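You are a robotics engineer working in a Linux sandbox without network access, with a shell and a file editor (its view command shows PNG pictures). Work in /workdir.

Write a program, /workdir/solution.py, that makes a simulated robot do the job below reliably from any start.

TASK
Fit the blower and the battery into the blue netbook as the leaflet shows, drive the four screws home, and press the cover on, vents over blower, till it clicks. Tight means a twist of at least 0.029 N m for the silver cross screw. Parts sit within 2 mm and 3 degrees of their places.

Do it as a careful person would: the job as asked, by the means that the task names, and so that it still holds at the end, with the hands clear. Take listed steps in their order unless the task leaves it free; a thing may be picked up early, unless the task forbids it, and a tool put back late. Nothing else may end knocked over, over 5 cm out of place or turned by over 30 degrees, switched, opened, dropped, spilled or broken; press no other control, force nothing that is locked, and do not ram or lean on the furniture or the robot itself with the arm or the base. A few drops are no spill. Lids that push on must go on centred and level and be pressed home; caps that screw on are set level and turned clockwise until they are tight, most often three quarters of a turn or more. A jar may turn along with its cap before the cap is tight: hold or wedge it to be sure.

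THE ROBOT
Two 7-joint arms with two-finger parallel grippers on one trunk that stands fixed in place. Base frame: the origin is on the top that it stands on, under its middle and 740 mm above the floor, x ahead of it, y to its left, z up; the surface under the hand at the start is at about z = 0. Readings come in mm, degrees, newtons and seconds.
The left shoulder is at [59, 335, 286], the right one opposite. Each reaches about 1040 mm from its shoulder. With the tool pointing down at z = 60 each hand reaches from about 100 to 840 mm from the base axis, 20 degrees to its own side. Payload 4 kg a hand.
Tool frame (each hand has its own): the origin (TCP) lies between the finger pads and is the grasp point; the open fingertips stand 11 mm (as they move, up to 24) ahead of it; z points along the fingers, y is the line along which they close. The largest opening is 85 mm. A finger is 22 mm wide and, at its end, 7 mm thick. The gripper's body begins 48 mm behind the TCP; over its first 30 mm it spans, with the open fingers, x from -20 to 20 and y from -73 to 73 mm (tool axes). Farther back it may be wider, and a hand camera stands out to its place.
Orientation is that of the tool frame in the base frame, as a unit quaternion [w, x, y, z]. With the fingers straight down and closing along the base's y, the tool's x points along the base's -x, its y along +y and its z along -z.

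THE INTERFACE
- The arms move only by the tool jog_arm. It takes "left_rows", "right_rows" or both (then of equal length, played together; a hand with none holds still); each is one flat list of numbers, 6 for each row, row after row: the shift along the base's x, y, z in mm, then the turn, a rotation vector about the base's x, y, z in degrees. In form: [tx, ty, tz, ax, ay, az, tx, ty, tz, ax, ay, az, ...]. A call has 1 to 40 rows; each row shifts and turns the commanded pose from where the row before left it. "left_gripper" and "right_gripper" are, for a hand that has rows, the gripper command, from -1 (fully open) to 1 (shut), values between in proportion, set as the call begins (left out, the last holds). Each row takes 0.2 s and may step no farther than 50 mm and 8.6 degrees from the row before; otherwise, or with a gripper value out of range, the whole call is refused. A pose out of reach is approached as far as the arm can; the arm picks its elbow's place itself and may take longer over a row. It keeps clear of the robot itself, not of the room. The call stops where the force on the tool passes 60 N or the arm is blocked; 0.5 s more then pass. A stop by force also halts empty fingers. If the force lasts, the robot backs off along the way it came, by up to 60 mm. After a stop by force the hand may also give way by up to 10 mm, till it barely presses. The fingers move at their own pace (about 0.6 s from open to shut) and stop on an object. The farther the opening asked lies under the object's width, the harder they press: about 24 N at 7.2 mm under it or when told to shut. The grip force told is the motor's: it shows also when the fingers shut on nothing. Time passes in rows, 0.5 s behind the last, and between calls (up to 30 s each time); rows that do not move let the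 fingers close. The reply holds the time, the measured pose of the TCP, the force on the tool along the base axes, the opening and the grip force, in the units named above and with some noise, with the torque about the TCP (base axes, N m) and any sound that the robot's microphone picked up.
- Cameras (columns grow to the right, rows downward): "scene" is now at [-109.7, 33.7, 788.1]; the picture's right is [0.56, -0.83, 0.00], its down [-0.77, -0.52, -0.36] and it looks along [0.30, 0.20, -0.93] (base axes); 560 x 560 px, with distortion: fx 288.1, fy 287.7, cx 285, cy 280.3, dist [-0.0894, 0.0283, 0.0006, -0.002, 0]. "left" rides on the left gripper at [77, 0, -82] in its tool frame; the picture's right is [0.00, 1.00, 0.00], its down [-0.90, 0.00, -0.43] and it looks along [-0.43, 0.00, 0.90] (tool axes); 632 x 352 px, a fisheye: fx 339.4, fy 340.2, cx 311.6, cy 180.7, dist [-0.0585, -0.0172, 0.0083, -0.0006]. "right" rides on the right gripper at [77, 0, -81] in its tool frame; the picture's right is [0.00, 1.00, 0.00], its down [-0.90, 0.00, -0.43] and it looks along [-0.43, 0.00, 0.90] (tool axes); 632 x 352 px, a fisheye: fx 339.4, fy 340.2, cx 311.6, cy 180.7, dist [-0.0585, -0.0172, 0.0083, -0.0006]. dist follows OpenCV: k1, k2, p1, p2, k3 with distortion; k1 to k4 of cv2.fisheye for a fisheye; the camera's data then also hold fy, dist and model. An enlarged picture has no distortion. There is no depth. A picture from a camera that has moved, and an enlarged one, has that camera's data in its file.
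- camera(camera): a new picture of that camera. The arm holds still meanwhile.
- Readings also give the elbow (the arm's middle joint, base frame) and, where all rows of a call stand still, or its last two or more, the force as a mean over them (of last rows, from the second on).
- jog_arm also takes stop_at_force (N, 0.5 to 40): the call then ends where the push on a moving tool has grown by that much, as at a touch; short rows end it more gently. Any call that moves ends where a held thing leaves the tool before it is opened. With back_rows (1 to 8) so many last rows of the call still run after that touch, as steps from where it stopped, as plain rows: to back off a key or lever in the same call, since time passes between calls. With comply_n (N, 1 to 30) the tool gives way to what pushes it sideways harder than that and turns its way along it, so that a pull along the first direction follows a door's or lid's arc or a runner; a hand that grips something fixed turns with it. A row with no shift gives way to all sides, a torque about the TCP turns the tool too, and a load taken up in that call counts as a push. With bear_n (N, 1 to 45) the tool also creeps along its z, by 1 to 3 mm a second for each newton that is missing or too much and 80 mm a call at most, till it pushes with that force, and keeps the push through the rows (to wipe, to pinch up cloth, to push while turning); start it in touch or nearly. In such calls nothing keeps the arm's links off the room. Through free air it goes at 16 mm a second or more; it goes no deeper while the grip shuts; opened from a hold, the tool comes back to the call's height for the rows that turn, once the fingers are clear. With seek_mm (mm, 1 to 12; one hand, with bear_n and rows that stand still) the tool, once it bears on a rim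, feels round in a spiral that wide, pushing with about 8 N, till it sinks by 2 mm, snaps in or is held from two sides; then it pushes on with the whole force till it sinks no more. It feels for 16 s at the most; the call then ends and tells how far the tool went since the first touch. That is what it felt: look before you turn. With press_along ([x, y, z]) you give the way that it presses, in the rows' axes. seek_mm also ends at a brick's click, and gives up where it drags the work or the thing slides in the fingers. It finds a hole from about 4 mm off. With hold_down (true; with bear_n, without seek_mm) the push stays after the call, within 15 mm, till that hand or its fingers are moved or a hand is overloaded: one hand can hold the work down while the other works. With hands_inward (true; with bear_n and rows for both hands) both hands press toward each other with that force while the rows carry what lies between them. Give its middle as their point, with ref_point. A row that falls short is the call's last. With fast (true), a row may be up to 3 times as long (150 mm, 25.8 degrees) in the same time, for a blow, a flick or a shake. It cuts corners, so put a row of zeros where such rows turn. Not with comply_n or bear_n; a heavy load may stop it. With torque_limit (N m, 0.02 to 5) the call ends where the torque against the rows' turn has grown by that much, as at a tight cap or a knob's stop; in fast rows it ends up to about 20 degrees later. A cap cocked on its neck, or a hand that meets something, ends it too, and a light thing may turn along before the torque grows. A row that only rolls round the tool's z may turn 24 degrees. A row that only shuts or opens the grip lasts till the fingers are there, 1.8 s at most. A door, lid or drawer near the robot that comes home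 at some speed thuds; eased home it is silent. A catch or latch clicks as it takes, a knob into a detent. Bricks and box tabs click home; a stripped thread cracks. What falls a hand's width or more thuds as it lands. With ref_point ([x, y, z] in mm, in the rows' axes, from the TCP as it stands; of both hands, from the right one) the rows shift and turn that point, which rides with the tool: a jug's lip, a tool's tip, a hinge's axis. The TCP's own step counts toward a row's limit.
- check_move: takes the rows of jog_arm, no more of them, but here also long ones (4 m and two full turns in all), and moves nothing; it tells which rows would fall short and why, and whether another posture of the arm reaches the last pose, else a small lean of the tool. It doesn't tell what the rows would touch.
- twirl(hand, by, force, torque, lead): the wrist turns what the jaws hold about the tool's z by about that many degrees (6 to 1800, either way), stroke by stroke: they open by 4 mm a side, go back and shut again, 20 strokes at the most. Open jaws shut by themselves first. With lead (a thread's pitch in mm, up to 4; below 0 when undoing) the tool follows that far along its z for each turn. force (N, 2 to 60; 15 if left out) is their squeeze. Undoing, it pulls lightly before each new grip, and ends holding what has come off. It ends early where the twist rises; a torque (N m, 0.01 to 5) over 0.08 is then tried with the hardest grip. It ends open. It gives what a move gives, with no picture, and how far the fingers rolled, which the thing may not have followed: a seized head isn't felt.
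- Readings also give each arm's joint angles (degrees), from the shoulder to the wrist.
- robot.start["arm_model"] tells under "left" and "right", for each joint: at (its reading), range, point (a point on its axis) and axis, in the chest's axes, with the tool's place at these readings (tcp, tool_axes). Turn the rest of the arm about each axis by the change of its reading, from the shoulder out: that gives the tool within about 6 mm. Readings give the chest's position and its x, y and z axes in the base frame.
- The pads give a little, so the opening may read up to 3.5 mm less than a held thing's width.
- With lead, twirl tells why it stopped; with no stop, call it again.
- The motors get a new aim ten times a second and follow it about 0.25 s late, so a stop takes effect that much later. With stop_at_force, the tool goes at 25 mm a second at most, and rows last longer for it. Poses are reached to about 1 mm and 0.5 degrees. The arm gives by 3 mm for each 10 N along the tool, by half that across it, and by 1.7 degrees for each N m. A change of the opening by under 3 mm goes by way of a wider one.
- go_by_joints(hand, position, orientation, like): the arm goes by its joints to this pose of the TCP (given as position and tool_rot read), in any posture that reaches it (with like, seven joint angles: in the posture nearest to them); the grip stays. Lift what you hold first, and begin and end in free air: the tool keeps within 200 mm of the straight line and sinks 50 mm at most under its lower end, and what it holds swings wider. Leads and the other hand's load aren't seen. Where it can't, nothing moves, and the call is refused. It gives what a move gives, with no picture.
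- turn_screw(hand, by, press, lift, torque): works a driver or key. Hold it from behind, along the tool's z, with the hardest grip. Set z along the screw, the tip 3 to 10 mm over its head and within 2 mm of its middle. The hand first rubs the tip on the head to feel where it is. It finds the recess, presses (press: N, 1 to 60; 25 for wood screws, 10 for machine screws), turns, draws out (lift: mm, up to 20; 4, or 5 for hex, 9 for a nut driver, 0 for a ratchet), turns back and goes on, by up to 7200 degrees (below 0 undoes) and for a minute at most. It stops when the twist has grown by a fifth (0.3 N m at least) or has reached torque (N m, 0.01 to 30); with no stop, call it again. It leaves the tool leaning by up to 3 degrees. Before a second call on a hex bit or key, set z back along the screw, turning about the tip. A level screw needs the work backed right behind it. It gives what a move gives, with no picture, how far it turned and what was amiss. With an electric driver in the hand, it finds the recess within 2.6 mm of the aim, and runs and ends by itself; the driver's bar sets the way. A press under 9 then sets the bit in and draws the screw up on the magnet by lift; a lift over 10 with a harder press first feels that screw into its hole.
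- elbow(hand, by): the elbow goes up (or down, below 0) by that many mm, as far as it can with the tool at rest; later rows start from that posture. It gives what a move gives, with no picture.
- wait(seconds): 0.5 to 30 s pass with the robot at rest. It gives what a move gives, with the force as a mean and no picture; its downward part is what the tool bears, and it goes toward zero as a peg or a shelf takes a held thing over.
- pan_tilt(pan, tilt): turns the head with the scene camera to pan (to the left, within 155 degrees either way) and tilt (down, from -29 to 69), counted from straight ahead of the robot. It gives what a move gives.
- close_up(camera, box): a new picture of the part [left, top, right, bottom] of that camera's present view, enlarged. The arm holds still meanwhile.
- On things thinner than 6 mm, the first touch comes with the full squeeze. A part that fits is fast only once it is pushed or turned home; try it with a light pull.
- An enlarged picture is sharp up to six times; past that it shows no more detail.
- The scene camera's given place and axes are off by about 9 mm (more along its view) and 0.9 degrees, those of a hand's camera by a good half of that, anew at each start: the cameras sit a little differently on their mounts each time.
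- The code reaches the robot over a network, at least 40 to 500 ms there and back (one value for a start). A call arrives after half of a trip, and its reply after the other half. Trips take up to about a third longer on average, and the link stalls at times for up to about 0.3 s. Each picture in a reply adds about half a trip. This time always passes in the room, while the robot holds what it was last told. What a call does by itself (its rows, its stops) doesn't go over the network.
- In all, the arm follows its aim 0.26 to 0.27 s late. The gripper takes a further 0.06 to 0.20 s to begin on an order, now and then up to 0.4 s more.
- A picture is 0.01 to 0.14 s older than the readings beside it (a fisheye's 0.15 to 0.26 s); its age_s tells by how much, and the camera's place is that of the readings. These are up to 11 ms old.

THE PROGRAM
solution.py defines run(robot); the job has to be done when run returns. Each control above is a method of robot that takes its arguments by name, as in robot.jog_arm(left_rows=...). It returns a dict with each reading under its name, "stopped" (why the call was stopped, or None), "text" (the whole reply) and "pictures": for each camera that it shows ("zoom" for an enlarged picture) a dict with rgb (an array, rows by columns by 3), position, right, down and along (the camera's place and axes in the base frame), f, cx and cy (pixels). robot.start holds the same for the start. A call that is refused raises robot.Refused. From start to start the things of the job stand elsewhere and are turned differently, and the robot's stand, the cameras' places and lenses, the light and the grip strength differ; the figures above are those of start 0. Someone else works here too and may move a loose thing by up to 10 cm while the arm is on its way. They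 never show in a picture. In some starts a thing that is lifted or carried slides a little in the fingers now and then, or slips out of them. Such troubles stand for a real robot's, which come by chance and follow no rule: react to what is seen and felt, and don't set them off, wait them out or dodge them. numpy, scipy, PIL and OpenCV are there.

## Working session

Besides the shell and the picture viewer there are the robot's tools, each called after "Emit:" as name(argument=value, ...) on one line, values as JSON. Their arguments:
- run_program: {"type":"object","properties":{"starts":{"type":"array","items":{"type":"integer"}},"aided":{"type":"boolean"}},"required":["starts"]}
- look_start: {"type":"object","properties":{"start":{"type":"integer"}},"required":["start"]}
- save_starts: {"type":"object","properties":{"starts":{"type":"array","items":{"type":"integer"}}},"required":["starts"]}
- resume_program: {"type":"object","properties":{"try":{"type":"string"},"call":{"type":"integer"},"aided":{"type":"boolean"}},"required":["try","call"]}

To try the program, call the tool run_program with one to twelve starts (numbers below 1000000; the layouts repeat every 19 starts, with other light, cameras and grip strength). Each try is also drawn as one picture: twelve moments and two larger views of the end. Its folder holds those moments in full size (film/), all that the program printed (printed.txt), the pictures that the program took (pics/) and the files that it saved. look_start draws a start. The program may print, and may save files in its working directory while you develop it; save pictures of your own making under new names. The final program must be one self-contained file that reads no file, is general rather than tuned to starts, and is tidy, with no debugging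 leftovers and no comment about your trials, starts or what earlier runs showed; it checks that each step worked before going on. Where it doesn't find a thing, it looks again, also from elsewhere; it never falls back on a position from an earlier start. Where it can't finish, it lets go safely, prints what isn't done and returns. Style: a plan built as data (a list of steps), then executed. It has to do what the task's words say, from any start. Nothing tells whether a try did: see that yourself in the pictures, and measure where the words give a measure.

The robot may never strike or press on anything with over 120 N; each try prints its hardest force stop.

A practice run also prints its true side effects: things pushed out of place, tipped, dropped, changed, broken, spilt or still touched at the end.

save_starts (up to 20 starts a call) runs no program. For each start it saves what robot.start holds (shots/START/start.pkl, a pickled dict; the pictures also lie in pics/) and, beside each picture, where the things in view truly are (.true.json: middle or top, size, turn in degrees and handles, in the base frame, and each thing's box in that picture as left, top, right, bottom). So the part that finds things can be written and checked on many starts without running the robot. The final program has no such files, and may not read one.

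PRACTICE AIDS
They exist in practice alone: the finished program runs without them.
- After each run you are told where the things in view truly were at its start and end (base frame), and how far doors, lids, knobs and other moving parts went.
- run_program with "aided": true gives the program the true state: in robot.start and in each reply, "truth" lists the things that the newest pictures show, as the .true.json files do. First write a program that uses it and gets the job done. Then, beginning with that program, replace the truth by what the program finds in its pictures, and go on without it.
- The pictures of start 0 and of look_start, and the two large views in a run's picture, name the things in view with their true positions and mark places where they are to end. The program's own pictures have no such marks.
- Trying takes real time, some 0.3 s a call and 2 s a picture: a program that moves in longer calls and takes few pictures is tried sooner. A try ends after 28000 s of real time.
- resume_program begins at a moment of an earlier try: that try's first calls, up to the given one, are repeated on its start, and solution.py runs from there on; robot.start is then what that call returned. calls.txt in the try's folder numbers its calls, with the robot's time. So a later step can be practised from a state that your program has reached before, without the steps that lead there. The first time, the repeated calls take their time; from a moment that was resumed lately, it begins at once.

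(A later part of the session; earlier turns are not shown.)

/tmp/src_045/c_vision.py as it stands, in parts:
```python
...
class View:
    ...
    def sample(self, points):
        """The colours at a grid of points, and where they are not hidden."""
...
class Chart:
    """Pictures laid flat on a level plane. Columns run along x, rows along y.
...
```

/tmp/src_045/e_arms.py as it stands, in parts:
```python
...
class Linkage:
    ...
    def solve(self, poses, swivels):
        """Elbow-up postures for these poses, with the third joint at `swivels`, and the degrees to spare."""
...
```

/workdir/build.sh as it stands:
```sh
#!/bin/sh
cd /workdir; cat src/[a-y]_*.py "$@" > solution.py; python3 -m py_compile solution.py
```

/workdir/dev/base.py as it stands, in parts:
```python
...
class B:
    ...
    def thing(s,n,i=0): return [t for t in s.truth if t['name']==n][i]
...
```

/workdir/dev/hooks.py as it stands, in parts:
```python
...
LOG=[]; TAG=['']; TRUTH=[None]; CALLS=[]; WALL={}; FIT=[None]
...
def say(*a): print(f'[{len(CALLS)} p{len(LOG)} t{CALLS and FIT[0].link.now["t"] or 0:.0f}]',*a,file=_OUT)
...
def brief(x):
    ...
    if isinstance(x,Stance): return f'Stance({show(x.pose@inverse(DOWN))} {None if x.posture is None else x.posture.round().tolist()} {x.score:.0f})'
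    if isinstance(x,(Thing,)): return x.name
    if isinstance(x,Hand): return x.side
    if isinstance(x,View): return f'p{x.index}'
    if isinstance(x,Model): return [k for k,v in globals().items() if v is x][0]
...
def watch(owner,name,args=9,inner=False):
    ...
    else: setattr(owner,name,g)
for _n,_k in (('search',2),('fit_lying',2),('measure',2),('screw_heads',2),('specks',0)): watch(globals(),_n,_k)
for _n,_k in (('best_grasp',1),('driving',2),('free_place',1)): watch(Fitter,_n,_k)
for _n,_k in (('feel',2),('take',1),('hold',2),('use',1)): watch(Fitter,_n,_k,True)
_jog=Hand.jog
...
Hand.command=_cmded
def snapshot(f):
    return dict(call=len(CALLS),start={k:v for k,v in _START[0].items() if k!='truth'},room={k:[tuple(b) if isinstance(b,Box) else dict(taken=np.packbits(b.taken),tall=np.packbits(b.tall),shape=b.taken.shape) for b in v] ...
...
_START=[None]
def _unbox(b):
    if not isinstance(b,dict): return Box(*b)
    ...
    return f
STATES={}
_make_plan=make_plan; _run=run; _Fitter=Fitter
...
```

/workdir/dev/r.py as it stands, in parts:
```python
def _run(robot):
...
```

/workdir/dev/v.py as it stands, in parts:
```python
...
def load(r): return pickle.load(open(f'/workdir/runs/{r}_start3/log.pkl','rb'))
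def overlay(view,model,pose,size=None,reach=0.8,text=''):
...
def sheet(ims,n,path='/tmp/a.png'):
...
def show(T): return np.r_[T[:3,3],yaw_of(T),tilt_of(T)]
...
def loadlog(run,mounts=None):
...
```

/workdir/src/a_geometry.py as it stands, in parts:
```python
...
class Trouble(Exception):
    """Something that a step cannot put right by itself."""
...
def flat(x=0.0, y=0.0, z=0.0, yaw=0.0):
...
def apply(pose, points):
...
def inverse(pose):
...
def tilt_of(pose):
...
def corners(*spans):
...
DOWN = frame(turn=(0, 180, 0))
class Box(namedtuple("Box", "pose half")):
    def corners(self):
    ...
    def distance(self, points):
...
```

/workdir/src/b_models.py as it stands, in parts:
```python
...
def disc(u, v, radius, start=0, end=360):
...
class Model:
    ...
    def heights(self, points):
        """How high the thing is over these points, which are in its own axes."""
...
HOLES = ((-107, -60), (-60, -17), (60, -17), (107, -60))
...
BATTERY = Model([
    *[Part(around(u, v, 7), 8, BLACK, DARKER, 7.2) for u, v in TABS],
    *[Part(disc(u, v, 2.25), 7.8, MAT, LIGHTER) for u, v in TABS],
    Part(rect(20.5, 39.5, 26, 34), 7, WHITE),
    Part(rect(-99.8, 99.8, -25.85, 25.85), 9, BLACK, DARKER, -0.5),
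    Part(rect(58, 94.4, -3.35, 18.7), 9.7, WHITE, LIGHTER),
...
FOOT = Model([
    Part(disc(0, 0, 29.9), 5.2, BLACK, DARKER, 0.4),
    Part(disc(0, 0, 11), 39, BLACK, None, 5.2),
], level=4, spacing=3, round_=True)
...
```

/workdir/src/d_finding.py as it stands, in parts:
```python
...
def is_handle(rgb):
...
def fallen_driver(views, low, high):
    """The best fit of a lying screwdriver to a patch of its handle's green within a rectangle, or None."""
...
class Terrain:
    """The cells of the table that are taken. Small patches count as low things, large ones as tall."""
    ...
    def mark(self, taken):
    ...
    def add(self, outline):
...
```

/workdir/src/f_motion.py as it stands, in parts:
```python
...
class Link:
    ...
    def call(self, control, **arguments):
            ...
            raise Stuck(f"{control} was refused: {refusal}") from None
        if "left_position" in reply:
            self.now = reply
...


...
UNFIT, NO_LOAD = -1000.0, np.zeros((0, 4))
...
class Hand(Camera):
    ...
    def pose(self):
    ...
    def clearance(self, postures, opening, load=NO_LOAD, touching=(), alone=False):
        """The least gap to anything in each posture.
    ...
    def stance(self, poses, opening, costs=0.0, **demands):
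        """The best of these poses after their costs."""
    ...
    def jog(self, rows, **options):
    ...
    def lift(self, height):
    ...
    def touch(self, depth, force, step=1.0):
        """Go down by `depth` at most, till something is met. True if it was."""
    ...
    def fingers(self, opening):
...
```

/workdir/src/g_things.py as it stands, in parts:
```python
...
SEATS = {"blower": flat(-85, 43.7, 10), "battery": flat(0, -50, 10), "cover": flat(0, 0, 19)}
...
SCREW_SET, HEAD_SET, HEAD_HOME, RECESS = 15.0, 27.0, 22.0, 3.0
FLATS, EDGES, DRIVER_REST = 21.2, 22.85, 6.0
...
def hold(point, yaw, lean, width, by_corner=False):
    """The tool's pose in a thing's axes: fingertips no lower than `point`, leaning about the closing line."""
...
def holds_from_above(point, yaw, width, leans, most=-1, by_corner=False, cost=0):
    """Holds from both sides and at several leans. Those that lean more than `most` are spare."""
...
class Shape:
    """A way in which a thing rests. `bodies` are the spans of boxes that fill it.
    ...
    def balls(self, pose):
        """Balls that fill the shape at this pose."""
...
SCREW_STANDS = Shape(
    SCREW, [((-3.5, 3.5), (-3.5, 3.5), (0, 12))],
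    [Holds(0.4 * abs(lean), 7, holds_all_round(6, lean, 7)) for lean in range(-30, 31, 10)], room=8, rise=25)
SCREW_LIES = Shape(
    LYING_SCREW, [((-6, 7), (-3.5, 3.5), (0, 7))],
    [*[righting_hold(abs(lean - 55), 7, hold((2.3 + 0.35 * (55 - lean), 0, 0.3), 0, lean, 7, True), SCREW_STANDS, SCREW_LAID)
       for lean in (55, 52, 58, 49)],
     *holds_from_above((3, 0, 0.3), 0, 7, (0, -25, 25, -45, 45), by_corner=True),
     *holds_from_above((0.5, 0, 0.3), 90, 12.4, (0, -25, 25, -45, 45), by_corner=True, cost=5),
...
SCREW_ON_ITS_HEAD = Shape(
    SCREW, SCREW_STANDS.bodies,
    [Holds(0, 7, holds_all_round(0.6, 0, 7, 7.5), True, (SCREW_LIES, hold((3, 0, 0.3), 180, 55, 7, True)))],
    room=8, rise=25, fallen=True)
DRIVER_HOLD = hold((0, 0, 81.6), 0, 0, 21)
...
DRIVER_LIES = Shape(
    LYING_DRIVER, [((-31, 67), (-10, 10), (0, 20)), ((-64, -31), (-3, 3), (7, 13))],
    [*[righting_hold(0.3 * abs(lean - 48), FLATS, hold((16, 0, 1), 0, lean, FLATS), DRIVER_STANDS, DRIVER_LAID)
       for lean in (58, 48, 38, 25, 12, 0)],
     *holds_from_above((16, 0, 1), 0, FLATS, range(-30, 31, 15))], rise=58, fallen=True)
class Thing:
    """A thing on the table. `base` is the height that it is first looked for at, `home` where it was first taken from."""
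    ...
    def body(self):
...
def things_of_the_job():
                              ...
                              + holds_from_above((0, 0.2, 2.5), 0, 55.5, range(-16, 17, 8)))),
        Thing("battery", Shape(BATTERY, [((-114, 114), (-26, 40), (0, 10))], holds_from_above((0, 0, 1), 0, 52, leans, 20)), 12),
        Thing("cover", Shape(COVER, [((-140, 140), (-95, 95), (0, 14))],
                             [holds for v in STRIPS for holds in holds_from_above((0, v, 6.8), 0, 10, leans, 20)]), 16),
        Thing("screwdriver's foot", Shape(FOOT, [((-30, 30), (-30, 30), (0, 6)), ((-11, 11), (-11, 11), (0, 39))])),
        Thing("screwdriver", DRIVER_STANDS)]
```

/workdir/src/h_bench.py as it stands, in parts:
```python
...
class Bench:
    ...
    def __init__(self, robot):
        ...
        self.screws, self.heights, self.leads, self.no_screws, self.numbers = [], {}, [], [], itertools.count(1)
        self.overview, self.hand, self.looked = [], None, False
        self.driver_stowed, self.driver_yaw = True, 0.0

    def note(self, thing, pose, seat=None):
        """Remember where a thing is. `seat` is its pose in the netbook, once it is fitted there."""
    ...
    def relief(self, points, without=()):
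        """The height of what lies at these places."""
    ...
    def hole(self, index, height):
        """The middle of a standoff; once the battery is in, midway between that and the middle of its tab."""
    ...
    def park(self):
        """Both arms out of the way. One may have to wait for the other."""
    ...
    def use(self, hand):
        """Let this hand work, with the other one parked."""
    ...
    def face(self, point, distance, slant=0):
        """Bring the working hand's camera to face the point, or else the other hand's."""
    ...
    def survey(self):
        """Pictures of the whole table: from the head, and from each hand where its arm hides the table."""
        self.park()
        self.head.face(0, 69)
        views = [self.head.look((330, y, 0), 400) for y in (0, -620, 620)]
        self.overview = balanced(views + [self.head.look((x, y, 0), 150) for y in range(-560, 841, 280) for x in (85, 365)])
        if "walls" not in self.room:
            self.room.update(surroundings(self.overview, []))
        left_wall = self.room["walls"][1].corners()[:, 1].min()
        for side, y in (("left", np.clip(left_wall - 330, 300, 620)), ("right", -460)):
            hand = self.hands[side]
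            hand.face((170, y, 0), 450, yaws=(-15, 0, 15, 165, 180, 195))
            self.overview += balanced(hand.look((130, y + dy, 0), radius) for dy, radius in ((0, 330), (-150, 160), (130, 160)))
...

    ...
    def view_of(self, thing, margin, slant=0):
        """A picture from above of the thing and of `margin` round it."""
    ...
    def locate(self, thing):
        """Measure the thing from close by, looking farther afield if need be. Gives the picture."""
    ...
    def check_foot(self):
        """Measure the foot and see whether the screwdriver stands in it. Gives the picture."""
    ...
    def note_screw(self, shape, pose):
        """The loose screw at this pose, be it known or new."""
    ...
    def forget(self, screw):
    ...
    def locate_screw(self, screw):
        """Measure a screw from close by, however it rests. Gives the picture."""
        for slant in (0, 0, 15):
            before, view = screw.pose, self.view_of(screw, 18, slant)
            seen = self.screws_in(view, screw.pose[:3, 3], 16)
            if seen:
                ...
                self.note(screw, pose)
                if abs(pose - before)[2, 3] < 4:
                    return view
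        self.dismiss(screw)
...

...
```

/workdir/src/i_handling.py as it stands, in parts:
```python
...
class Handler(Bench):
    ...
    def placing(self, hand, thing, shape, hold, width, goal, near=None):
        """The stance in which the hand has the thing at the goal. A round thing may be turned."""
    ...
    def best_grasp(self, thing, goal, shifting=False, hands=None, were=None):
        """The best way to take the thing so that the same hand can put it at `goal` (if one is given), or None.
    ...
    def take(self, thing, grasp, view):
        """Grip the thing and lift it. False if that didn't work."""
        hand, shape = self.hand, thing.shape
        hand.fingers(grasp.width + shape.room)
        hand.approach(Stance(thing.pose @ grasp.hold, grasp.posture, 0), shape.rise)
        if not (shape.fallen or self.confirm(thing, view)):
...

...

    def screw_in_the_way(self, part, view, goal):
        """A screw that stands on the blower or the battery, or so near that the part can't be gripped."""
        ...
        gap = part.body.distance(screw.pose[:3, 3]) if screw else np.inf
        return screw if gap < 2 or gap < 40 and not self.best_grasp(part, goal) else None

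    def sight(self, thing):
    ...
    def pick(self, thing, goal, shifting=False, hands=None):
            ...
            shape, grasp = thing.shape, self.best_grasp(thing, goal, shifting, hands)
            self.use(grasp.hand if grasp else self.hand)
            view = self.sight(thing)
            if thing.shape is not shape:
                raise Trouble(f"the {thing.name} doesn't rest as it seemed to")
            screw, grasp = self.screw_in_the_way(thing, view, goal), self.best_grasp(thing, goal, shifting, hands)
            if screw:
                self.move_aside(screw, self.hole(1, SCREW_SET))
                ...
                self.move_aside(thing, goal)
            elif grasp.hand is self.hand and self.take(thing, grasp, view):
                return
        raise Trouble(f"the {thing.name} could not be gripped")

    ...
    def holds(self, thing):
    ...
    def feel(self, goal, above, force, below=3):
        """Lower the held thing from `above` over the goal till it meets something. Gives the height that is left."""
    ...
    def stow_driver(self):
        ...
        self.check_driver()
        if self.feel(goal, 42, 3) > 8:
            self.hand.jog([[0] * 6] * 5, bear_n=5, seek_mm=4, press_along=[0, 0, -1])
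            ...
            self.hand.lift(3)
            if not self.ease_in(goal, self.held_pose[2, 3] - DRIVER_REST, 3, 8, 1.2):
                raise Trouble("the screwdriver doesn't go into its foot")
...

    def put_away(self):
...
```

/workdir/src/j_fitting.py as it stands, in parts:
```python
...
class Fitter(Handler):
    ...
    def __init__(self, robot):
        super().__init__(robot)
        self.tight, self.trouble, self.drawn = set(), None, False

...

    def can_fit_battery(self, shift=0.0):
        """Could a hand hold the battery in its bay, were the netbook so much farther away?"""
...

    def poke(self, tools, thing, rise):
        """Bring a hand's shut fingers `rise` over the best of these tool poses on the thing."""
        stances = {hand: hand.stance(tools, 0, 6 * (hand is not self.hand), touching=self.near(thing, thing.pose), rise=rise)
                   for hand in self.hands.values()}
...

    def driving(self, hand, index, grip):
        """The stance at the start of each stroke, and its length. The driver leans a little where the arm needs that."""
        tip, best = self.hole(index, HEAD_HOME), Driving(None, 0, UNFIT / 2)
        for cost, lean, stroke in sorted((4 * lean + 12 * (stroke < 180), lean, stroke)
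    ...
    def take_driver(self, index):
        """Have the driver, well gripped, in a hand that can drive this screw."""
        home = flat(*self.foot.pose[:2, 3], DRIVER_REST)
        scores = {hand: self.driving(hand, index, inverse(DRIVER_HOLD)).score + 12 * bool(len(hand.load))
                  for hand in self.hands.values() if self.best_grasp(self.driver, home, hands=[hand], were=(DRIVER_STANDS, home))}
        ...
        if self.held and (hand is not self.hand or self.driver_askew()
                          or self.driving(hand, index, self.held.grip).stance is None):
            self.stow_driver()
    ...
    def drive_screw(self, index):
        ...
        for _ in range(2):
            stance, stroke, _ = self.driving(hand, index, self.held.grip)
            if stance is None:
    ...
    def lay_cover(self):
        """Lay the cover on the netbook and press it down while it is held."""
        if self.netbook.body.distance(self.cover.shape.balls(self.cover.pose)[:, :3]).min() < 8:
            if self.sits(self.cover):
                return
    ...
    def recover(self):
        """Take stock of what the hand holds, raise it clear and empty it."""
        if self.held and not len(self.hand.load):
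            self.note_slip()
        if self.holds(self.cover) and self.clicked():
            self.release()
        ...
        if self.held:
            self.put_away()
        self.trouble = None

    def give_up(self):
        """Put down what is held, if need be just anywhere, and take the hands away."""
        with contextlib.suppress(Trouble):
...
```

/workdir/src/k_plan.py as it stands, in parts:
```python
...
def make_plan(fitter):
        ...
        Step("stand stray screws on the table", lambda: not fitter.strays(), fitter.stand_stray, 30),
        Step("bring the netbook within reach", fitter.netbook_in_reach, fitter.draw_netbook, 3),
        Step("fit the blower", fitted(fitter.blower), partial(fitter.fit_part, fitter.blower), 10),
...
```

```bash
cd /workdir && python3 - <<'E'
def sub(p,a,b,n=1):
    s=open(p).read(); assert s.count(a)>=1,(p,a); open(p,'w').write(s.replace(a,b))
J='src/j_fitting.py'; I='src/i_handling.py'; H='src/h_bench.py'; G='src/g_things.py'
sub(J,"hand.stance(tools, 0, 6 * (hand is not self.hand)","hand.stance(tools, 0, 15 * (hand is not self.hand)")
sub(J,"""        if self.netbook.body.distance(self.cover.shape.balls(self.cover.pose)[:, :3]).min() < 8:
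""","""        if self.netbook.body.distance(self.cover.shape.balls(self.cover.pose)[:, :3] * (1, 1, 0.3)).min() < 0:
""")
sub(G,"""        Thing("battery", Shape(BATTERY, [((-114, 114), (-26, 40), (0, 10))], holds_from_above((0, 0, 1), 0, 52, leans, 20)), 12),
""","""        Thing("battery", Shape(BATTERY, [((-114, 114), (-26, 40), (0, 10))],
                               holds_from_above((0, 0, 1), 0, 52, leans, 20)
                               + [holds for u in (-28, 28) for holds in holds_from_above((u, 0, 1), 0, 52, (0, -20, 20), cost=8)]), 12),
""")
sub(I,"""        return screw if gap < 2 or gap < 40 and not self.best_grasp(part, goal) else None
""","""        on_top = gap < 2 and screw.pose[2, 3] > part.pose[2, 3] + 4
        return screw if on_top or gap < 40 and not self.best_grasp(part, goal, shifting) else None
""")
sub(I,"def screw_in_the_way(self, part, view, goal):","def screw_in_the_way(self, part, view, goal, shifting):")
sub(I,"""            self.use(grasp.hand if grasp else self.hand)
            view = self.sight(thing)
""","""            chosen = grasp.hand if grasp else self.hand
            self.use(chosen)
            view = self.sight(thing)
""")
sub(I,"""            screw, grasp = self.screw_in_the_way(thing, view, goal), self.best_grasp(thing, goal, shifting, hands)
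""","""            screw = self.screw_in_the_way(thing, view, goal, shifting)
            grasp = self.best_grasp(thing, goal, shifting, hands)
""")
sub(I,"""            elif grasp.hand is self.hand and self.take(thing, grasp, view):
""","""            elif grasp.hand in (chosen, self.hand) and self.take(thing, grasp, view):
""")
sub(I,"""        hand, shape = self.hand, thing.shape
        hand.fingers(grasp.width + shape.room)
""","""        hand, shape = grasp.hand, thing.shape
        self.use(hand)
        hand.fingers(grasp.width + shape.room)
""")
sub(I,"if self.feel(goal, 42, 3) > 8:","if self.feel(goal, 42, 3) > 11:")
sub(I,"DRIVER_REST, 3, 8, 1.2)","DRIVER_REST, 3, 11, 1.2)")
sub(J,"""        if self.held and not len(self.hand.load):
            self.note_slip()
""","""        had_driver = self.holds(self.driver)
        if self.held and not len(self.hand.load):
            self.note_slip()
""")
sub(J,"""            self.put_away()
        self.trouble = None
""","""            self.put_away()
        elif had_driver and self.driver_stowed:
            self.check_foot()
        self.trouble = None
""")
sub(H,"""        for slant in (0, 0, 15):
            before, view = screw.pose, self.view_of(screw, 18, slant)
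""","""        for slant in (0, 15, -10):
            before, view = screw.pose, self.view_of(screw, 18, slant)
""")
sub(H,"""                if abs(pose - before)[2, 3] < 4:
""","""                if slant or abs(pose - before)[2, 3] < 4:
""")
sub(H,'''        """Pictures of the whole table: from the head, and from each hand where its arm hides the table."""
        self.park()
        self.head.face(0, 69)
''','''        """Pictures of the whole table: from the head, and from each hand where its arm hides the table.

        Each survey is taken from a little elsewhere than the last.
        """
        pan, slant = next(self.viewpoints)
        self.park()
        self.head.face(pan, 69)
''')
sub(H,"hand.face((170, y, 0), 450, yaws","hand.face((170, y, 0), 450, slant, yaws")
sub(H,"""        self.overview, self.hand, self.looked = [], None, False
""","""        self.overview, self.viewpoints = [], itertools.cycle([(0, 0), (30, 20), (-30, -15)])
        self.hand, self.looked = None, False
""")

p='dev/hooks.py'; s=open(p).read()
i=s.index('def snapshot(f):')
s=s[:i]+'''
SHAPES={k:v for k,v in list(globals().items()) if isinstance(v,Shape)}
def shape_name(x): return next((k for k,v in SHAPES.items() if v is x),None)
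def snapshot(f):
    return dict(call=len(CALLS),start={k:v for k,v in _START[0].items() if k!='truth'},room={k:[tuple(b) if isinstance(b,Box) else dict(taken=np.packbits(b.taken),tall=np.packbits(b.tall),shape=b.taken.shape) for b in v] for k,v in f.room.items()},
        mounts={k:c.mount.copy() for k,c in {**f.hands,'scene':f.head}.items()},cal={k:h.calibrated for k,h in f.hands.items()},
        things={t.name:(t.pose,t.seat,t.home,shape_name(t.shape)) for t in f.things+f.screws},hand=f.hand and f.hand.side,
        held=f.held and (f.held.thing.name,f.held.grip,len(f.hand.load)),leads=[(l.__name__,p) for l,p in f.leads],heard=f.link.heard,
        plain=_pk.loads(_pk.dumps({k:v for k,v in f.__dict__.items() if isinstance(v,(bool,int,float,set,str)) or k in('heights','no_screws','misses')})))
_START=[None]
def _unbox(b):
    if not isinstance(b,dict): return Box(*b)
    t=Terrain.__new__(Terrain); un=lambda a:np.unpackbits(a)[:np.prod(b['shape'])].reshape(b['shape'])>0
    t.chart=Chart([],Terrain.LOW,Terrain.HIGH,0,Terrain.SCALE); t.tall=un(b['tall']); t.mark(un(b['taken'])); return t
def restore(robot,S,now=None):
    now=now or robot.start; robot.start=S['start']; f=_Fitter(robot); f.link.now=now
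    f.room.clear(); f.room.update({k.replace('foot',"screwdriver's foot") if k=='foot' else k:[_unbox(b) for b in v] for k,v in S['room'].items()})
    for k,c in {**f.hands,'scene':f.head}.items(): c.mount[:]=S['mounts'][k]
    for k,h in f.hands.items(): h.calibrated=S['cal'][k]
    by={t.name:t for t in f.things}; by['foot']=f.foot
    for n,v in S['things'].items():
        if n not in by: by[n]=Thing(n,SCREW_STANDS); f.screws.append(by[n])
        t=by[n]; t.pose,t.seat=v[:2]
        if len(v)>2: t.home=v[2]; t.shape=SHAPES.get(v[3],t.shape)
    for n,p in S.get('screws',()): t=Thing(n,SCREW_STANDS); t.pose=p; f.screws.append(t)
    f.numbers=itertools.count(50); f.hand=f.hands.get(S['hand']); f.__dict__.update(S['plain'])
    if 'leads' not in S: f.heights={}; f.looked=True; del f.__dict__['clicked']
    f.leads=[(getattr(f,n),p) for n,p in S.get('leads',())]; f.link.heard=S.get('heard','')
    if S['held']:
        f.hold(by[S['held'][0]],S['held'][1])
        if len(S['held'])>2 and not S['held'][2]: f.hand.load=NO_LOAD
    return f
STATES={}
_make_plan=make_plan; _run=run; _Fitter=Fitter
RESUME=None; SKIP=(); LIMIT=999
class Halt(BaseException): pass
def make_plan(f):
    FIT[0]=f
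    def wrap(step):
        def action():
            n=len(STATES)
            if n>=LIMIT: raise Halt()
            TAG[0]=str(n); STATES[n]=snapshot(f); say('STEP',n,step.words,'| screws',[(shape_name(s.shape)[6:8],*show(s.pose)[:3]) for s in f.screws],{k:round(float(v),1) for k,v in f.heights.items()})
            try: return step.action()
            except Exception as e:
                say('TROUBLE' if isinstance(e,Trouble) else 'CRASH',repr(e),'at',' < '.join(x.name for x in _tb.extract_tb(e.__traceback__)[::-1] if x.name not in('g','action')))
                if not isinstance(e,Trouble): say(_tb.format_exc())
                raise
        return step._replace(action=action)
    return [wrap(s) for s in _make_plan(f) if not any(w in s.words for w in SKIP)]
def run(robot):
    global Fitter
    TRUTH[0]=robot.start.get('truth'); _START[0]=robot.start
    if RESUME:
        S=_pk.load(open(f'/workdir/runs/{RESUME[0]}/states.pkl','rb'))[RESUME[1]]; _START[0]=S['start']; f=restore(robot,S); Fitter=lambda robot: f
    try: _run(robot)
    except Halt: say('HALT')
    except Exception as e:
        say('CRASH',_tb.format_exc()); print('CRASH',repr(e)[:100])
    finally:
        say('END wall',round(_time.time()-_T0),'cpu',round(_time.process_time()),{k:(n,round(t)) for k,(n,t) in WALL.items()})
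        _pk.dump((LOG,CALLS),open('log.pkl','wb')); _pk.dump(STATES,open('states.pkl','wb'))
'''
s=s.replace("""    if isinstance(x,(Thing,)): return x.name
""","""    if isinstance(x,(Thing,)): return x.name
    if isinstance(x,Shape): return str(shape_name(x))
""")
s=s.replace("('screw_heads',2),('specks',0)): watch(globals(),_n,_k)","('screw_heads',0),('specks',0),('fallen_driver',0)): watch(globals(),_n,_k)")
s=s.replace("(('best_grasp',1),('driving',2),('free_place',1)): watch","(('best_grasp',1),('driving',2),('free_place',1),('screws_in',3)): watch")
s=s.replace("(('feel',2),('take',1),('hold',2),('use',1)): watch","(('feel',2),('take',1),('hold',2),('sits',1),('lower_fingers',2),('make_way',1)): watch")
open(p,'w').write(s)
E
cat > dev/off.py <<'E'
from v import *
import types,re
_h=open('/workdir/dev/hooks.py').read()
import pickle as _pk
_Fitter=Fitter
exec(_h[_h.index('SHAPES={'):_h.index('def snapshot')]); exec(_h[_h.index('def _unbox'):_h.index('STATES={}')])
class Rob:
    Refused=RuntimeError
def offline(run,step):
    S=pickle.load(open(f'/workdir/runs/{run}/states.pkl','rb'))[step]
    L,C=pickle.load(open(f'/workdir/runs/{run}/log.pkl','rb'))
    return restore(Rob(),S,[c[2] for c in C[:S['call']] if 'left_position' in c[2]][-1] if S['call'] else S['start'])
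def why(f,hand,pose,opening,touching):
    q,sp=hand.linkage.solve(pose,0); room=dict(f.room); out={}
    for k,v in room.items():
        f.room.clear(); f.room[k]=v; out[k]=round(float(hand.clearance(q,opening,touching=touching,alone=True)[0]))
    f.room.clear(); base=hand.clearance(q,opening,alone=True)[0]; f.room.update(room)
    return q[0].round(),sp.round(),round(base),{k:v for k,v in out.items() if v<min(8,base-1)}
E
cat > dev/b1.py <<'E'
from off import *
import os
done=set()
for path in sorted(glob.glob('/workdir/runs/*/states.pkl'),reverse=True):
    run=path.split('/')[-2]; lay=int(run.split('start')[1].split('_')[0])%19 if 'start' in run else None
    if lay is None or lay in done: continue
    try: f=offline(run,1)
    except Exception as e: continue
    done.add(lay); base=f.netbook.pose
    print(lay,run,'netbook',show(base).round())
    for shift in (0,15,20,25,30,35):
        f.note(f.netbook,base@flat(0,shift)); b=f.battery; H=list(f.hands.values())
        bat=[max(f.placing(h,b,b.shape,x.poses[0],x.width,f.netbook.pose@SEATS['battery']).score for x in b.shape.holds if not x.spare) for h in H]
        blo=[max(f.placing(h,f.blower,f.blower.shape,x.poses[0],x.width,f.netbook.pose@SEATS['blower']).score for x in f.blower.shape.holds if not x.spare) for h in H]
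        s=Thing('s',SCREW_STANDS)
        scr=[max(f.placing(h,s,SCREW_STANDS,x.poses[0],7,f.hole(i,15)).score-x.cost for x in SCREW_STANDS.holds for h in H) for i in range(4)]
        drv=[[(lambda d:(round(d.score),d.stroke))(f.driving(h,i,inverse(DRIVER_HOLD))) for h in H] for i in range(4)]
        print('   ',shift,'bat',np.round(bat),'blo',np.round(blo),'scr',np.round(scr),'drv',drv)
        if max(bat)>20 and shift==0: break
E
./build.sh && cd dev && time python3 b1.py
```

```text
3 038_start3 netbook [235.  50.   0. -90.   0.]
    0 bat [24. 22.] blo [26. 25.] scr [28. 30. 31. 30.] drv [[(34, 180), (28, 180)], [(34, 180), (33, 180)], [(34, 180), (33, 180)], [(34, 180), (33, 180)]]
4 038_start118 netbook [235. 350.   0. -90.   0.]
    0 bat [-1000. -1000.] blo [-1000.    23.] scr [21. 25. 28. 27.] drv [[(-500, 0), (8, 180)], [(3, 180), (12, 180)], [(33, 180), (3, 180)], [(9, 90), (-500, 0)]]
    15 bat [   17. -1000.] blo [-1000.    23.] scr [21. 25. 28. 27.] drv [[(-500, 0), (14, 180)], [(0, 180), (19, 180)], [(35, 180), (12, 180)], [(19, 180), (0, 180)]]
    20 bat [   22. -1000.] blo [-1000.    23.] scr [21. 25. 28. 27.] drv [[(-500, 0), (16, 180)], [(-1, 180), (22, 180)], [(35, 180), (15, 180)], [(21, 180), (2, 180)]]
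    25 bat [   23. -1000.] blo [-1000.    23.] scr [21. 25. 28. 28.] drv [[(-500, 0), (18, 180)], [(-2, 180), (25, 180)], [(35, 180), (17, 180)], [(26, 180), (5, 180)]]
    30 bat [   23. -1000.] blo [-1000.    23.] scr [21. 25. 28. 28.] drv [[(-500, 0), (20, 180)], [(-4, 180), (27, 180)], [(35, 180), (20, 180)], [(29, 180), (7, 180)]]
    35 bat [   23. -1000.] blo [-1000.    23.] scr [21. 25. 28. 28.] drv [[(-500, 0), (23, 180)], [(-5, 180), (30, 180)], [(35, 180), (23, 180)], [(33, 180), (10, 180)]]
2 038_start116 netbook [235. 250.   0. -90.   0.]
    0 bat [   23. -1000.] blo [25. 23.] scr [16. 27. 27. 27.] drv [[(-16, 180), (-500, 0)], [(34, 180), (1, 180)], [(34, 180), (31, 180)], [(34, 180), (35, 180)]]
16 038_start111 netbook [235. 350.   0. -90.   0.]
    0 bat [-1000. -1000.] blo [-1000.    23.] scr [21. 25. 28. 27.] drv [[(-500, 0), (8, 180)], [(3, 180), (12, 180)], [(33, 180), (3, 180)], [(9, 90), (-500, 0)]]
    15 bat [   17. -1000.] blo [-1000.    23.] scr [21. 25. 28. 27.] drv [[(-500, 0), (14, 180)], [(0, 180), (19, 180)], [(35, 180), (12, 180)], [(19, 180), (0, 180)]]
    20 bat [   22. -1000.] blo [-1000.    23.] scr [21. 25. 28. 27.] drv [[(-500, 0), (16, 180)], [(-1, 180), (22, 180)], [(35, 180), (15, 180)], [(21, 180), (2, 180)]]
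    25 bat [   23. -1000.] blo [-1000.    23.] scr [21. 25. 28. 28.] drv [[(-500, 0), (18, 180)], [(-2, 180), (25, 180)], [(35, 180), (17, 180)], [(26, 180), (5, 180)]]
    30 bat [   23. -1000.] blo [-1000.    23.] scr [21. 25. 28. 28.] drv [[(-500, 0), (21, 180)], [(-4, 180), (27, 180)], [(35, 180), (20, 180)], [(29, 180), (7, 180)]]
    35 bat [   23. -1000.] blo [-1000.    23.] scr [21. 25. 28. 28.] drv [[(-500, 0), (23, 180)], [(-5, 180), (30, 180)], [(35, 180), (23, 180)], [(33, 180), (10, 180)]]
15 038_start110 netbook [235. 450.   0. -90.   0.]
    0 bat [24. 22.] blo [-1000.    25.] scr [30. 27. 26. 15.] drv [[(-500, 0), (35, 180)], [(-500, 0), (35, 180)], [(10, 180), (7, 180)], [(-11, 180), (-500, 0)]]
13 038_start108 netbook [235. -50.   0. -90.   0.]
    0 bat [23. 23.] blo [26. 25.] scr [30. 31. 31. 30.] drv [[(36, 180), (33, 180)], [(36, 180), (33, 180)], [(36, 180), (33, 180)], [(30, 180), (33, 180)]]
11 038_start106 netbook [235. 200.   0. -90.   0.]
    0 bat [24. 22.] blo [26. 22.] scr [15. 28. 28. 28.] drv [[(-11, 180), (-500, 0)], [(34, 180), (9, 180)], [(34, 180), (35, 180)], [(34, 180), (35, 180)]]
10 038_start105 netbook [285. 199.   0. -90.   0.]
    0 bat [24. 23.] blo [26. 23.] scr [28. 28. 28. 28.] drv [[(34, 180), (6, 180)], [(34, 180), (35, 180)], [(34, 180), (35, 180)], [(34, 180), (35, 180)]]
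9 038_start104 netbook [285.   0.   0. -90.   0.]
    0 bat [24. 23.] blo [26. 25.] scr [30. 30. 31. 31.] drv [[(34, 180), (33, 180)], [(34, 180), (33, 180)], [(34, 180), (33, 180)], [(34, 180), (33, 180)]]
8 038_start103 netbook [285. 300.   0. -90.   0.]
    0 bat [   23. -1000.] blo [-1000.    23.] scr [24. 26. 28. 28.] drv [[(2, 180), (15, 180)], [(20, 180), (31, 180)], [(34, 180), (35, 180)], [(34, 180), (33, 180)]]
7 038_start102 netbook [285. 300.   0. -90.   0.]
    0 bat [   23. -1000.] blo [-1000.    23.] scr [24. 26. 28. 28.] drv [[(2, 180), (15, 180)], [(19, 180), (31, 180)], [(34, 180), (35, 180)], [(34, 180), (33, 180)]]
6 038_start101 netbook [235. 300.   0. -90.   0.]
    0 bat [   15. -1000.] blo [-1000.    23.] scr [20. 27. 27. 28.] drv [[(-24, 180), (-500, 0)], [(26, 180), (2, 180)], [(34, 180), (15, 180)], [(26, 180), (13, 180)]]
    15 bat [   23. -1000.] blo [-1000.    23.] scr [24. 27. 28. 28.] drv [[(-10, 180), (-4, 180)], [(26, 180), (11, 180)], [(34, 180), (22, 180)], [(32, 180), (18, 180)]]
    20 bat [   23. -1000.] blo [-1000.    23.] scr [24. 27. 28. 28.] drv [[(-5, 180), (-1, 180)], [(26, 180), (14, 180)], [(34, 180), (25, 180)], [(34, 180), (20, 180)]]
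    25 bat [   23. -1000.] blo [-1000.    23.] scr [24. 27. 28. 28.] drv [[(-4, 180), (2, 180)], [(25, 180), (17, 180)], [(34, 180), (27, 180)], [(34, 180), (22, 180)]]
    30 bat [   23. -1000.] blo [-1000.    23.] scr [24. 27. 28. 28.] drv [[(-1, 180), (4, 180)], [(24, 180), (19, 180)], [(34, 180), (30, 180)], [(34, 180), (25, 180)]]
    35 bat [   23. -1000.] blo [-1000.    23.] scr [24. 28. 28. 28.] drv [[(1, 180), (7, 180)], [(23, 180), (22, 180)], [(34, 180), (32, 180)], [(34, 180), (27, 180)]]
real	1m20.326s
user	1m11.356s
sys	0m1.785s
```

```bash
cd /workdir/runs; for r in 038_start101 038_start116 038_start110 038_start106; do echo == $r; grep -E "STEP|TROUBLE|REFUSED|END" $r/trace.txt | cut -c1-170 | sed -n '4,40p' | grep -vE "stand a screw"; done
```

```text
== 038_start101
[146 p39 t320] TROUBLE Trouble("the battery doesn't sit in its place") at check_seated < fit_part
[148 p39 t323] STEP 2 fit the battery
[162 p41 t343] TROUBLE Slipped('the held thing slipped out of the fingers') at command < _cmded < hop < travel < approach < carry < bring < fit_part
[164 p41 t346] STEP 2 fit the battery
[218 p51 t450] TROUBLE Slipped('the held thing slipped out of the fingers') at command < _cmded < jog < _jogged < touch < feel < set_screw
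[312 p61 t603] TROUBLE Trouble("the screw doesn't find its hole") at set_screw
[372 p63 t688] TROUBLE Trouble("the screw doesn't find its hole") at set_screw
[437 p65 t778] TROUBLE Trouble("the screw doesn't find its hole") at set_screw
[501 p67 t865] TROUBLE Trouble("the screw doesn't find its hole") at set_screw
[512 p67 t888] END wall 1064 cpu 73 {'go_by_joints': (298, 494), 'pan_tilt': (1, 1), 'camera': (1, 1), 'close_up': (67, 113), 'wait': (38, 33), 'jog_arm': (107, 289)}
== 038_start116
[131 p36 t238] TROUBLE Stuck('go_by_joints was refused: it found no way there; nothing moved') at call < _called < command < _cmded < hop < travel < approach < carry < se
[131 p36 t238] TROUBLE Stuck('go_by_joints was refused: it found no way there; nothing moved') at call < _called < command < _cmded < hop < travel < approach < carry < se
[131 p36 t238] TROUBLE Stuck('go_by_joints was refused: it found no way there; nothing moved') at call < _called < command < _cmded < hop < travel < approach < carry < se
[131 p36 t238] TROUBLE Stuck('go_by_joints was refused: it found no way there; nothing moved') at call < _called < command < _cmded < hop < travel < approach < carry < se
[131 p36 t238] TROUBLE Stuck('go_by_joints was refused: it found no way there; nothing moved') at call < _called < command < _cmded < hop < travel < approach < carry < se
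[140 p36 t263] END wall 329 cpu 38 {'go_by_joints': (69, 134), 'pan_tilt': (1, 2), 'camera': (1, 1), 'close_up': (36, 54), 'wait': (16, 13), 'jog_arm': (17, 30)}
== 038_start110
[289 p59 t560] STEP 7 drive the screw in hole 1 home
[419 p78 t834] STEP 8 drive the screw in hole 2 home
[526 p95 t1062] STEP 9 drive the screw in hole 3 home
[557 p101 t1120] TROUBLE Trouble('the screwdriver has slid in the fingers') at aim_at_screw < drive_screw
[558 p101 t1122] STEP 9 drive the screw in hole 3 home
[584 p106 t1159] TROUBLE Trouble('the screwdriver has slid in the fingers') at aim_at_screw < drive_screw
[585 p106 t1160] STEP 9 drive the screw in hole 3 home
[616 p113 t1205] TROUBLE Trouble('the screwdriver has slid in the fingers') at aim_at_screw < drive_screw
[617 p113 t1207] STEP 9 drive the screw in hole 3 home
[656 p122 t1267] TROUBLE Trouble('the screwdriver has slid in the fingers') at check_driver < aim_at_screw < drive_screw
[657 p122 t1268] STEP 9 drive the screw in hole 3 home
[661 p124 t1272] TROUBLE Trouble('the screwdriver has slid in the fingers') at check_driver < drive_screw
[676 p126 t1304] END wall 2180 cpu 62 {'go_by_joints': (308, 573), 'pan_tilt': (1, 2), 'camera': (1, 1), 'close_up': (126, 346), 'wait': (94, 104), 'jog_arm': (146, 1042)
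== 038_start106
[240 p60 t360] STEP 7 drive the screw in hole 1 home
[370 p79 t608] STEP 8 drive the screw in hole 2 home
[478 p96 t822] STEP 9 drive the screw in hole 3 home
[586 p113 t1034] STEP 10 drive the screw in hole 4 home
[694 p130 t1246] STEP 11 put the screwdriver back
[769 p132 t1335] TROUBLE Trouble("the screwdriver doesn't go into its foot") at stow_driver
[770 p132 t1336] STEP 11 put the screwdriver back
[832 p134 t1409] TROUBLE Trouble("the screwdriver doesn't go into its foot") at stow_driver
[833 p134 t1410] STEP 11 put the screwdriver back
[848 p136 t1435] STEP 12 press the cover on
[899 p146 t1556] STEP 13 take the hands away
[901 p146 t1562] END wall 2555 cpu 82 {'go_by_joints': (407, 648), 'pan_tilt': (1, 1), 'camera': (1, 1), 'close_up': (146, 504), 'wait': (114, 148), 'jog_arm': (232, 1115
```

```bash
cd /workdir && python3 - <<'E'
def sub(p,a,b,n=1):
    s=open(p).read(); assert s.count(a)>=1,(p,a); open(p,'w').write(s.replace(a,b))
J='src/j_fitting.py'; K='src/k_plan.py'
s=open(J).read()
i,j=s.index('    def can_fit_battery'),s.index('    def poke')
s=s[:i]+'''    def in_reach(self, shift):
        """Could the hands fit the battery and drive all screws with ease, were the netbook so much farther away?"""
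        battery, netbook, hands = self.battery, self.netbook.pose @ flat(0, shift), self.hands.values()
        return (any(self.placing(hand, battery, battery.shape, holds.poses[0], holds.width, netbook @ SEATS["battery"]).score > 20
                    for hand in hands for holds in battery.shape.holds if not holds.spare)
                and all(any(self.driving(hand, netbook @ flat(*hole, HEAD_HOME), inverse(DRIVER_HOLD)).score > -7 for hand in hands)
                        for hole in HOLES))

    def make_reachable(self):
        """Draw a netbook that lies too close to a shoulder a little way off, with the fingertips inside its far wall."""
        shift = next(filter(self.in_reach, (0, 20, 25)), 30)
        if shift:
            self.locate(self.netbook)
            self.poke([self.netbook.pose @ hold((8, 80, 17.5), yaw, 0, 0) for yaw in (0, 180)], self.netbook, 25)
            if self.hand.touch(25, 4, step=3):
                raise Trouble("the fingers don't get into the netbook")
        self.reachable = True
        if shift:
            away = np.r_[self.netbook.pose[:3, 1], 0, 0, 0]
            self.hand.jog([away * (shift + 4) / 20] * 20, stop_at_force=30)
            self.hand.jog([-2 * away] * 2)
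            self.hand.lift(30)
            self.note(self.netbook, self.netbook.pose @ flat(0, shift))
            self.locate(self.netbook)

'''+s[j:]
open(J,'w').write(s)
sub(J,"self.tight, self.trouble, self.drawn = set(), None, False","self.tight, self.trouble, self.reachable = set(), None, False")
sub(J,'''    def driving(self, hand, index, grip):''','''    def driving(self, hand, tip, grip):''')
sub(J,"tip, best = self.hole(index, HEAD_HOME), Driving(None, 0, UNFIT / 2)","best = Driving(None, 0, UNFIT / 2)")
sub(J,"""        home = flat(*self.foot.pose[:2, 3], DRIVER_REST)
        scores = {hand: self.driving(hand, index, inverse""","""        home, tip = flat(*self.foot.pose[:2, 3], DRIVER_REST), self.hole(index, HEAD_HOME)
        scores = {hand: self.driving(hand, tip, inverse""")
sub(J,"or self.driving(hand, index, self.held.grip).stance is None)","or self.driving(hand, tip, self.held.grip).stance is None)")
sub(J,"stance, stroke, _ = self.driving(hand, index, self.held.grip)","stance, stroke, _ = self.driving(hand, self.hole(index, HEAD_HOME), self.held.grip)")
sub(K,"fitter.netbook_in_reach, fitter.draw_netbook, 3","lambda: fitter.reachable, fitter.make_reachable, 3")
E
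cat > dev/t4.py <<'E'
from off import *
# foot check
for run in sorted(glob.glob('/workdir/runs/038_*')):
    run=run.split('/')[-1]; V,C=loadlog(run); out=[]
    for i,d in enumerate(V.L):
        if abs(d['radius']-FOOT.radius-25)<0.1 and 'view_of' in d['tag']:
            v=V[i]; h=apply(flat(*v.point[:2]),corners((-4,0,4),(-4,0,4),range(45,125,5)))
            out.append((('held' in d),round(float(is_handle(v.sample(h[None])[0]).mean()),2)))
    print(run,out)
D=pickle.load(open('drops.pkl','rb'))
for run,i,rad,t in D:
    if 'driver' not in t['name']: continue
    V,C=loadlog(run); c=np.array(t['centre'])
    for v,m in [(V[i],25)]+[(V[i-1],240)]*(V[i-1].radius>200):
        fit=fallen_driver([v],v.point[:2]-m,v.point[:2]+m)
        print(run,v.index,c,t['tilt'],fit and (show(fit.pose),round(fit.score,2),round(fit.shown,2),apply(inverse(fit.pose),c)))
f=offline('038_start106',5); f.looked=True
rng=np.random.default_rng(0)
for k in range(14):
    uv=rng.uniform((-130,-85),(130,85)); p=f.netbook.pose@flat(*uv,0,rng.uniform(0,360)); p[2,3]=f.relief(p[:3,3],f.screws)
    shape=(SCREW_LIES,SCREW_STANDS,SCREW_LIES,SCREW_ON_ITS_HEAD)[k%4]; s=f.note_screw(shape,p); t0=time.time()
    a=f.best_grasp(s,flat(300,-100)); b=f.best_grasp(s,None,shifting=True)
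    print(shape_name(shape),uv.round(),p[2,3],a and round(a.score),b and round(b.score),round(time.time()-t0,1)); f.forget(s)
for k in range(8):
    p=flat(*rng.uniform((100,-250),(350,0)),0,rng.uniform(0,360)); f.driver.shape=DRIVER_LIES; f.note(f.driver,p); t0=time.time()
    a=f.best_grasp(f.driver,flat(*f.foot.pose[:2,3],6)); b=f.best_grasp(f.driver,None,shifting=True)
    print('driver',show(p),a and (round(a.score),round(tilt_of(a.hold@DOWN))),b and round(b.score),round(time.time()-t0,1))
E
./build.sh && cd dev && python3 t4.py
```

```text
038_start101 []
038_start102 []
038_start103 []
038_start104 [(False, 0.19), (True, 0.0), (True, 0.0)]
038_start105 [(False, 0.62), (True, 0.0)]
038_start106 [(False, 0.19), (True, 0.0), (True, 0.0), (True, 0.0)]
038_start108 [(False, 0.12), (True, 0.0)]
038_start110 [(False, 0.53), (True, 0.35)]
038_start111 []
038_start116 []
038_start118 []
038_start3 []
044_start104 92 [ 238. -188.   20.] 96 (array([ 237.05, -187.8 ,   10.04,  -55.62,    3.62]), np.float64(0.89), np.float64(1.0), array([0.07, 0.68, 9.98]))
044_start104 91 [ 238. -188.   20.] 96 (array([ 237.11, -187.04,   14.84,  -55.85,    7.66]), np.float64(0.86), np.float64(0.99), array([0.59, 0.2 , 5.29]))
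044_start104 93 [ 238. -188.   20.] 96 (array([ 235.72, -188.97,   14.44,  -58.63,    2.32]), np.float64(0.68), np.float64(0.89), array([0.58, 2.45, 5.54]))
044_start105 57 [291.  94.  23.] 90 (array([291.25,  94.19,  13.62,   9.46,   0.93]), np.float64(0.82), np.float64(1.0), array([-0.13, -0.15,  9.38]))
044_start105 56 [291.  94.  23.] 90 (array([292.7 ,  93.58,   7.98,   9.74,   2.49]), np.float64(0.83), np.float64(1.0), array([-0.95,  0.71, 15.08]))
044_start105 58 [291.  94.  23.] 90 (array([292.1 ,  91.22,  19.29,   7.06,   5.75]), np.float64(0.72), np.float64(0.9), array([-0.38,  2.9 ,  3.76]))
044_start106 53 [183. 214.  30.] 90 (array([182.72, 213.4 ,  22.38, 108.58,   1.47]), np.float64(0.88), np.float64(1.0), array([ 0.29, -0.46,  7.63]))
044_start106 52 [183. 214.  30.] 90 (array([182.87, 211.33,  31.17, 107.99,   5.84]), np.float64(0.87), np.float64(1.0), array([ 2.61, -0.95, -0.91]))
044_start106 54 [183. 214.  30.] 90 (array([183.25, 213.12,  24.08, 108.42,   0.96]), np.float64(0.81), np.float64(1.0), array([ 1.01, -0.04,  5.91]))
044_start108 105 [10. 97. 11.] 90 (array([ 10.72,  96.43,   2.74, -12.97,   0.95]), np.float64(0.84), np.float64(1.0), array([-0.96,  0.39,  8.25]))
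044_start108 104 [10. 97. 11.] 90 (array([ 20.71,  92.5 ,   3.5 , -14.59,   0.41]), np.float64(0.65), np.float64(0.94), array([-11.55,   1.66,   7.42]))
044_start108 106 [10. 97. 11.] 90 (array([  8.06, 104.03,  16.82, -14.31,   2.93]), np.float64(0.78), np.float64(0.89), array([ 3.91, -6.33, -5.63]))
044_start110 157 [336. 106.  11.] 90 (array([335.88, 106.67,   2.4 , -55.79,   0.6 ]), np.float64(0.88), np.float64(1.0), array([ 0.53, -0.28,  8.61]))
044_start110 156 [336. 106.  11.] 90 (array([335.92, 105.11,  -3.75, -55.66,   1.9 ]), np.float64(0.91), np.float64(1.0), array([-0.19,  0.57, 14.76]))
044_start110 158 [336. 106.  11.] 90 (array([325.44, 105.75,  19.35, -51.37,   8.73]), np.float64(0.87), np.float64(0.93), array([ 7.59,  8.36, -7.32]))
044_start116 136 [236. -35.  10.] 87 (array([ 236.04,  -35.63,   -0.15, -171.37,    4.6 ]), np.float64(0.89), np.float64(0.89), array([ 0.76, -0.64, 10.12]))
044_start116 135 [236. -35.  10.] 87 (array([ 235.45,  -35.73,   -4.42, -171.16,    3.28]), np.float64(0.9), np.float64(1.0), array([ 0.17, -0.65, 14.44]))
044_start116 137 [236. -35.  10.] 87 (array([ 236.55,  -39.8 ,    8.12, -162.09,   18.85]), np.float64(0.76), np.float64(1.0), array([-0.3 , -4.81,  1.91]))
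044_start118 89 [110. 265.  11.] 90 None
044_start118 88 [110. 265.  11.] 90 None
044_start118 90 [110. 265.  11.] 90 None
SCREW_LIES [ 36. -39.] 17.993013745263056 18 28 0.1
SCREW_STANDS [-126.   53.] 10.0 26 26 0.1
SCREW_LIES [28. 39.] 14.8 None 18 0.2
SCREW_ON_ITS_HEAD [113.  54.] 12.6 None 23 0.0
SCREW_LIES [ 93. -79.] 15.0 15 15 0.3
SCREW_STANDS [-84.  62.] 17.735540305410755 34 34 0.1
SCREW_LIES [-52. -13.] 10.0 None None 0.5
SCREW_ON_ITS_HEAD [-98.  29.] 17.835540305410756 None 28 0.0
SCREW_LIES [ 30. -20.] 15.993013745263056 11 21 0.2
SCREW_STANDS [125.  32.] 12.6 26 26 0.2
SCREW_LIES [ 49. -19.] 10.0 None None 0.6
SCREW_ON_ITS_HEAD [58.  4.] 12.6 None 24 0.0
SCREW_LIES [-4. 66.] 12.6 None None 0.7
SCREW_STANDS [-37.  12.] 12.6 24 24 0.2
driver [ 248.58 -165.52    0.    140.98    0.  ] (16, 25) 20 0.1
driver [ 322.57 -193.21    0.   -135.65    0.  ] (3, 25) 1 0.3
driver [121.   -41.84   0.   -76.64   0.  ] (-5, 25) 17 0.2
driver [159.84 -30.88   0.    21.08   0.  ] (8, 25) 17 0.2
driver [ 184.03 -212.43    0.    162.12    0.  ] None None 0.2
driver [ 299.08 -192.34    0.     18.73    0.  ] (16, 38) 25 0.1
driver [ 201.14 -200.37    0.     32.67    0.  ] (15, 38) 21 0.1
driver [ 245.08 -175.33    0.   -118.08    0.  ] None None 0.2
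```

```bash
cd /workdir/dev; cat > t5.py <<'E'
from off import *
f=offline('038_start106',5); f.looked=True
rng=np.random.default_rng(0); R=[]
body=corners(np.linspace(-6,7,7),(-2,0,2),(0,)); body=np.vstack([body,corners((1,4,6),(-3.5,3.5),(0,))])
while len(R)<260:
    shape=(SCREW_LIES,SCREW_STANDS,SCREW_LIES,SCREW_ON_ITS_HEAD,SCREW_LIES,SCREW_STANDS)[len(R)%6]
    uv=rng.uniform((-137,-92),(137,92)); p=f.netbook.pose@flat(*uv,0,rng.uniform(0,360))
    r=f.relief(apply(p,body if shape is SCREW_LIES else np.c_[disc(0,0,3.3),np.zeros(25)]),f.screws)
    if np.ptp(r)>1.2 or r.max()>23: continue
    p[2,3]=r.max(); s=f.note_screw(shape,p)
    ok=lambda: bool(f.best_grasp(s,None,shifting=True) or f.best_grasp(s,None))
    a=ok(); b=a
    if not a:
        keep={k:f.room.pop(k) for k in ('battery','blower')}; h=dict(f.heights); f.heights.clear(); b=ok(); f.room.update(keep); f.heights.update(h)
    R.append((shape_name(shape),*uv.round(),round(p[2,3]),a,b)); f.forget(s)
print(np.mean([r[4] for r in R]),np.mean([r[5] for r in R]))
for r in R:
    if not r[4]: print(r)
ims=[]
for run in ('038_start104','038_start106','038_start108','038_start105'):
    V,C=loadlog(run)
    i=next(i for i,d in enumerate(V.L) if abs(d['radius']-FOOT.radius-25)<0.1 and 'view_of' in d['tag']); ims.append(overlay(V[i],None,None,400))
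V,C=loadlog('044_start118'); ims+=[overlay(V[i],None,None,400) for i in (88,89,90)]
sheet(ims,4)
E
python3 t5.py
```

```text
0.9115384615384615 0.9423076923076923
('SCREW_ON_ITS_HEAD', np.float64(98.0), np.float64(-86.0), 10, False, False)
('SCREW_LIES', np.float64(-4.0), np.float64(72.0), 13, False, False)
('SCREW_LIES', np.float64(11.0), np.float64(-11.0), 10, False, True)
('SCREW_ON_ITS_HEAD', np.float64(-119.0), np.float64(63.0), 10, False, True)
('SCREW_LIES', np.float64(-43.0), np.float64(-13.0), 10, False, True)
('SCREW_ON_ITS_HEAD', np.float64(126.0), np.float64(-24.0), 10, False, False)
('SCREW_ON_ITS_HEAD', np.float64(126.0), np.float64(78.0), 13, False, False)
('SCREW_LIES', np.float64(-38.0), np.float64(-15.0), 10, False, True)
('SCREW_LIES', np.float64(113.0), np.float64(59.0), 13, False, False)
('SCREW_ON_ITS_HEAD', np.float64(-119.0), np.float64(50.0), 10, False, True)
('SCREW_LIES', np.float64(129.0), np.float64(-79.0), 18, False, False)
('SCREW_ON_ITS_HEAD', np.float64(-129.0), np.float64(31.0), 10, False, True)
('SCREW_ON_ITS_HEAD', np.float64(-133.0), np.float64(-24.0), 10, False, False)
('SCREW_LIES', np.float64(-26.0), np.float64(68.0), 13, False, False)
('SCREW_LIES', np.float64(-130.0), np.float64(29.0), 10, False, False)
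('SCREW_ON_ITS_HEAD', np.float64(112.0), np.float64(-38.0), 10, False, False)
('SCREW_ON_ITS_HEAD', np.float64(-124.0), np.float64(85.0), 10, False, False)
('SCREW_LIES', np.float64(-126.0), np.float64(10.0), 10, False, True)
('SCREW_LIES', np.float64(89.0), np.float64(-12.0), 10, False, False)
('SCREW_LIES', np.float64(118.0), np.float64(55.0), 13, False, False)
('SCREW_LIES', np.float64(-41.0), np.float64(-85.0), 10, False, True)
('SCREW_ON_ITS_HEAD', np.float64(1.0), np.float64(84.0), 13, False, False)
('SCREW_LIES', np.float64(115.0), np.float64(39.0), 13, False, False)
```

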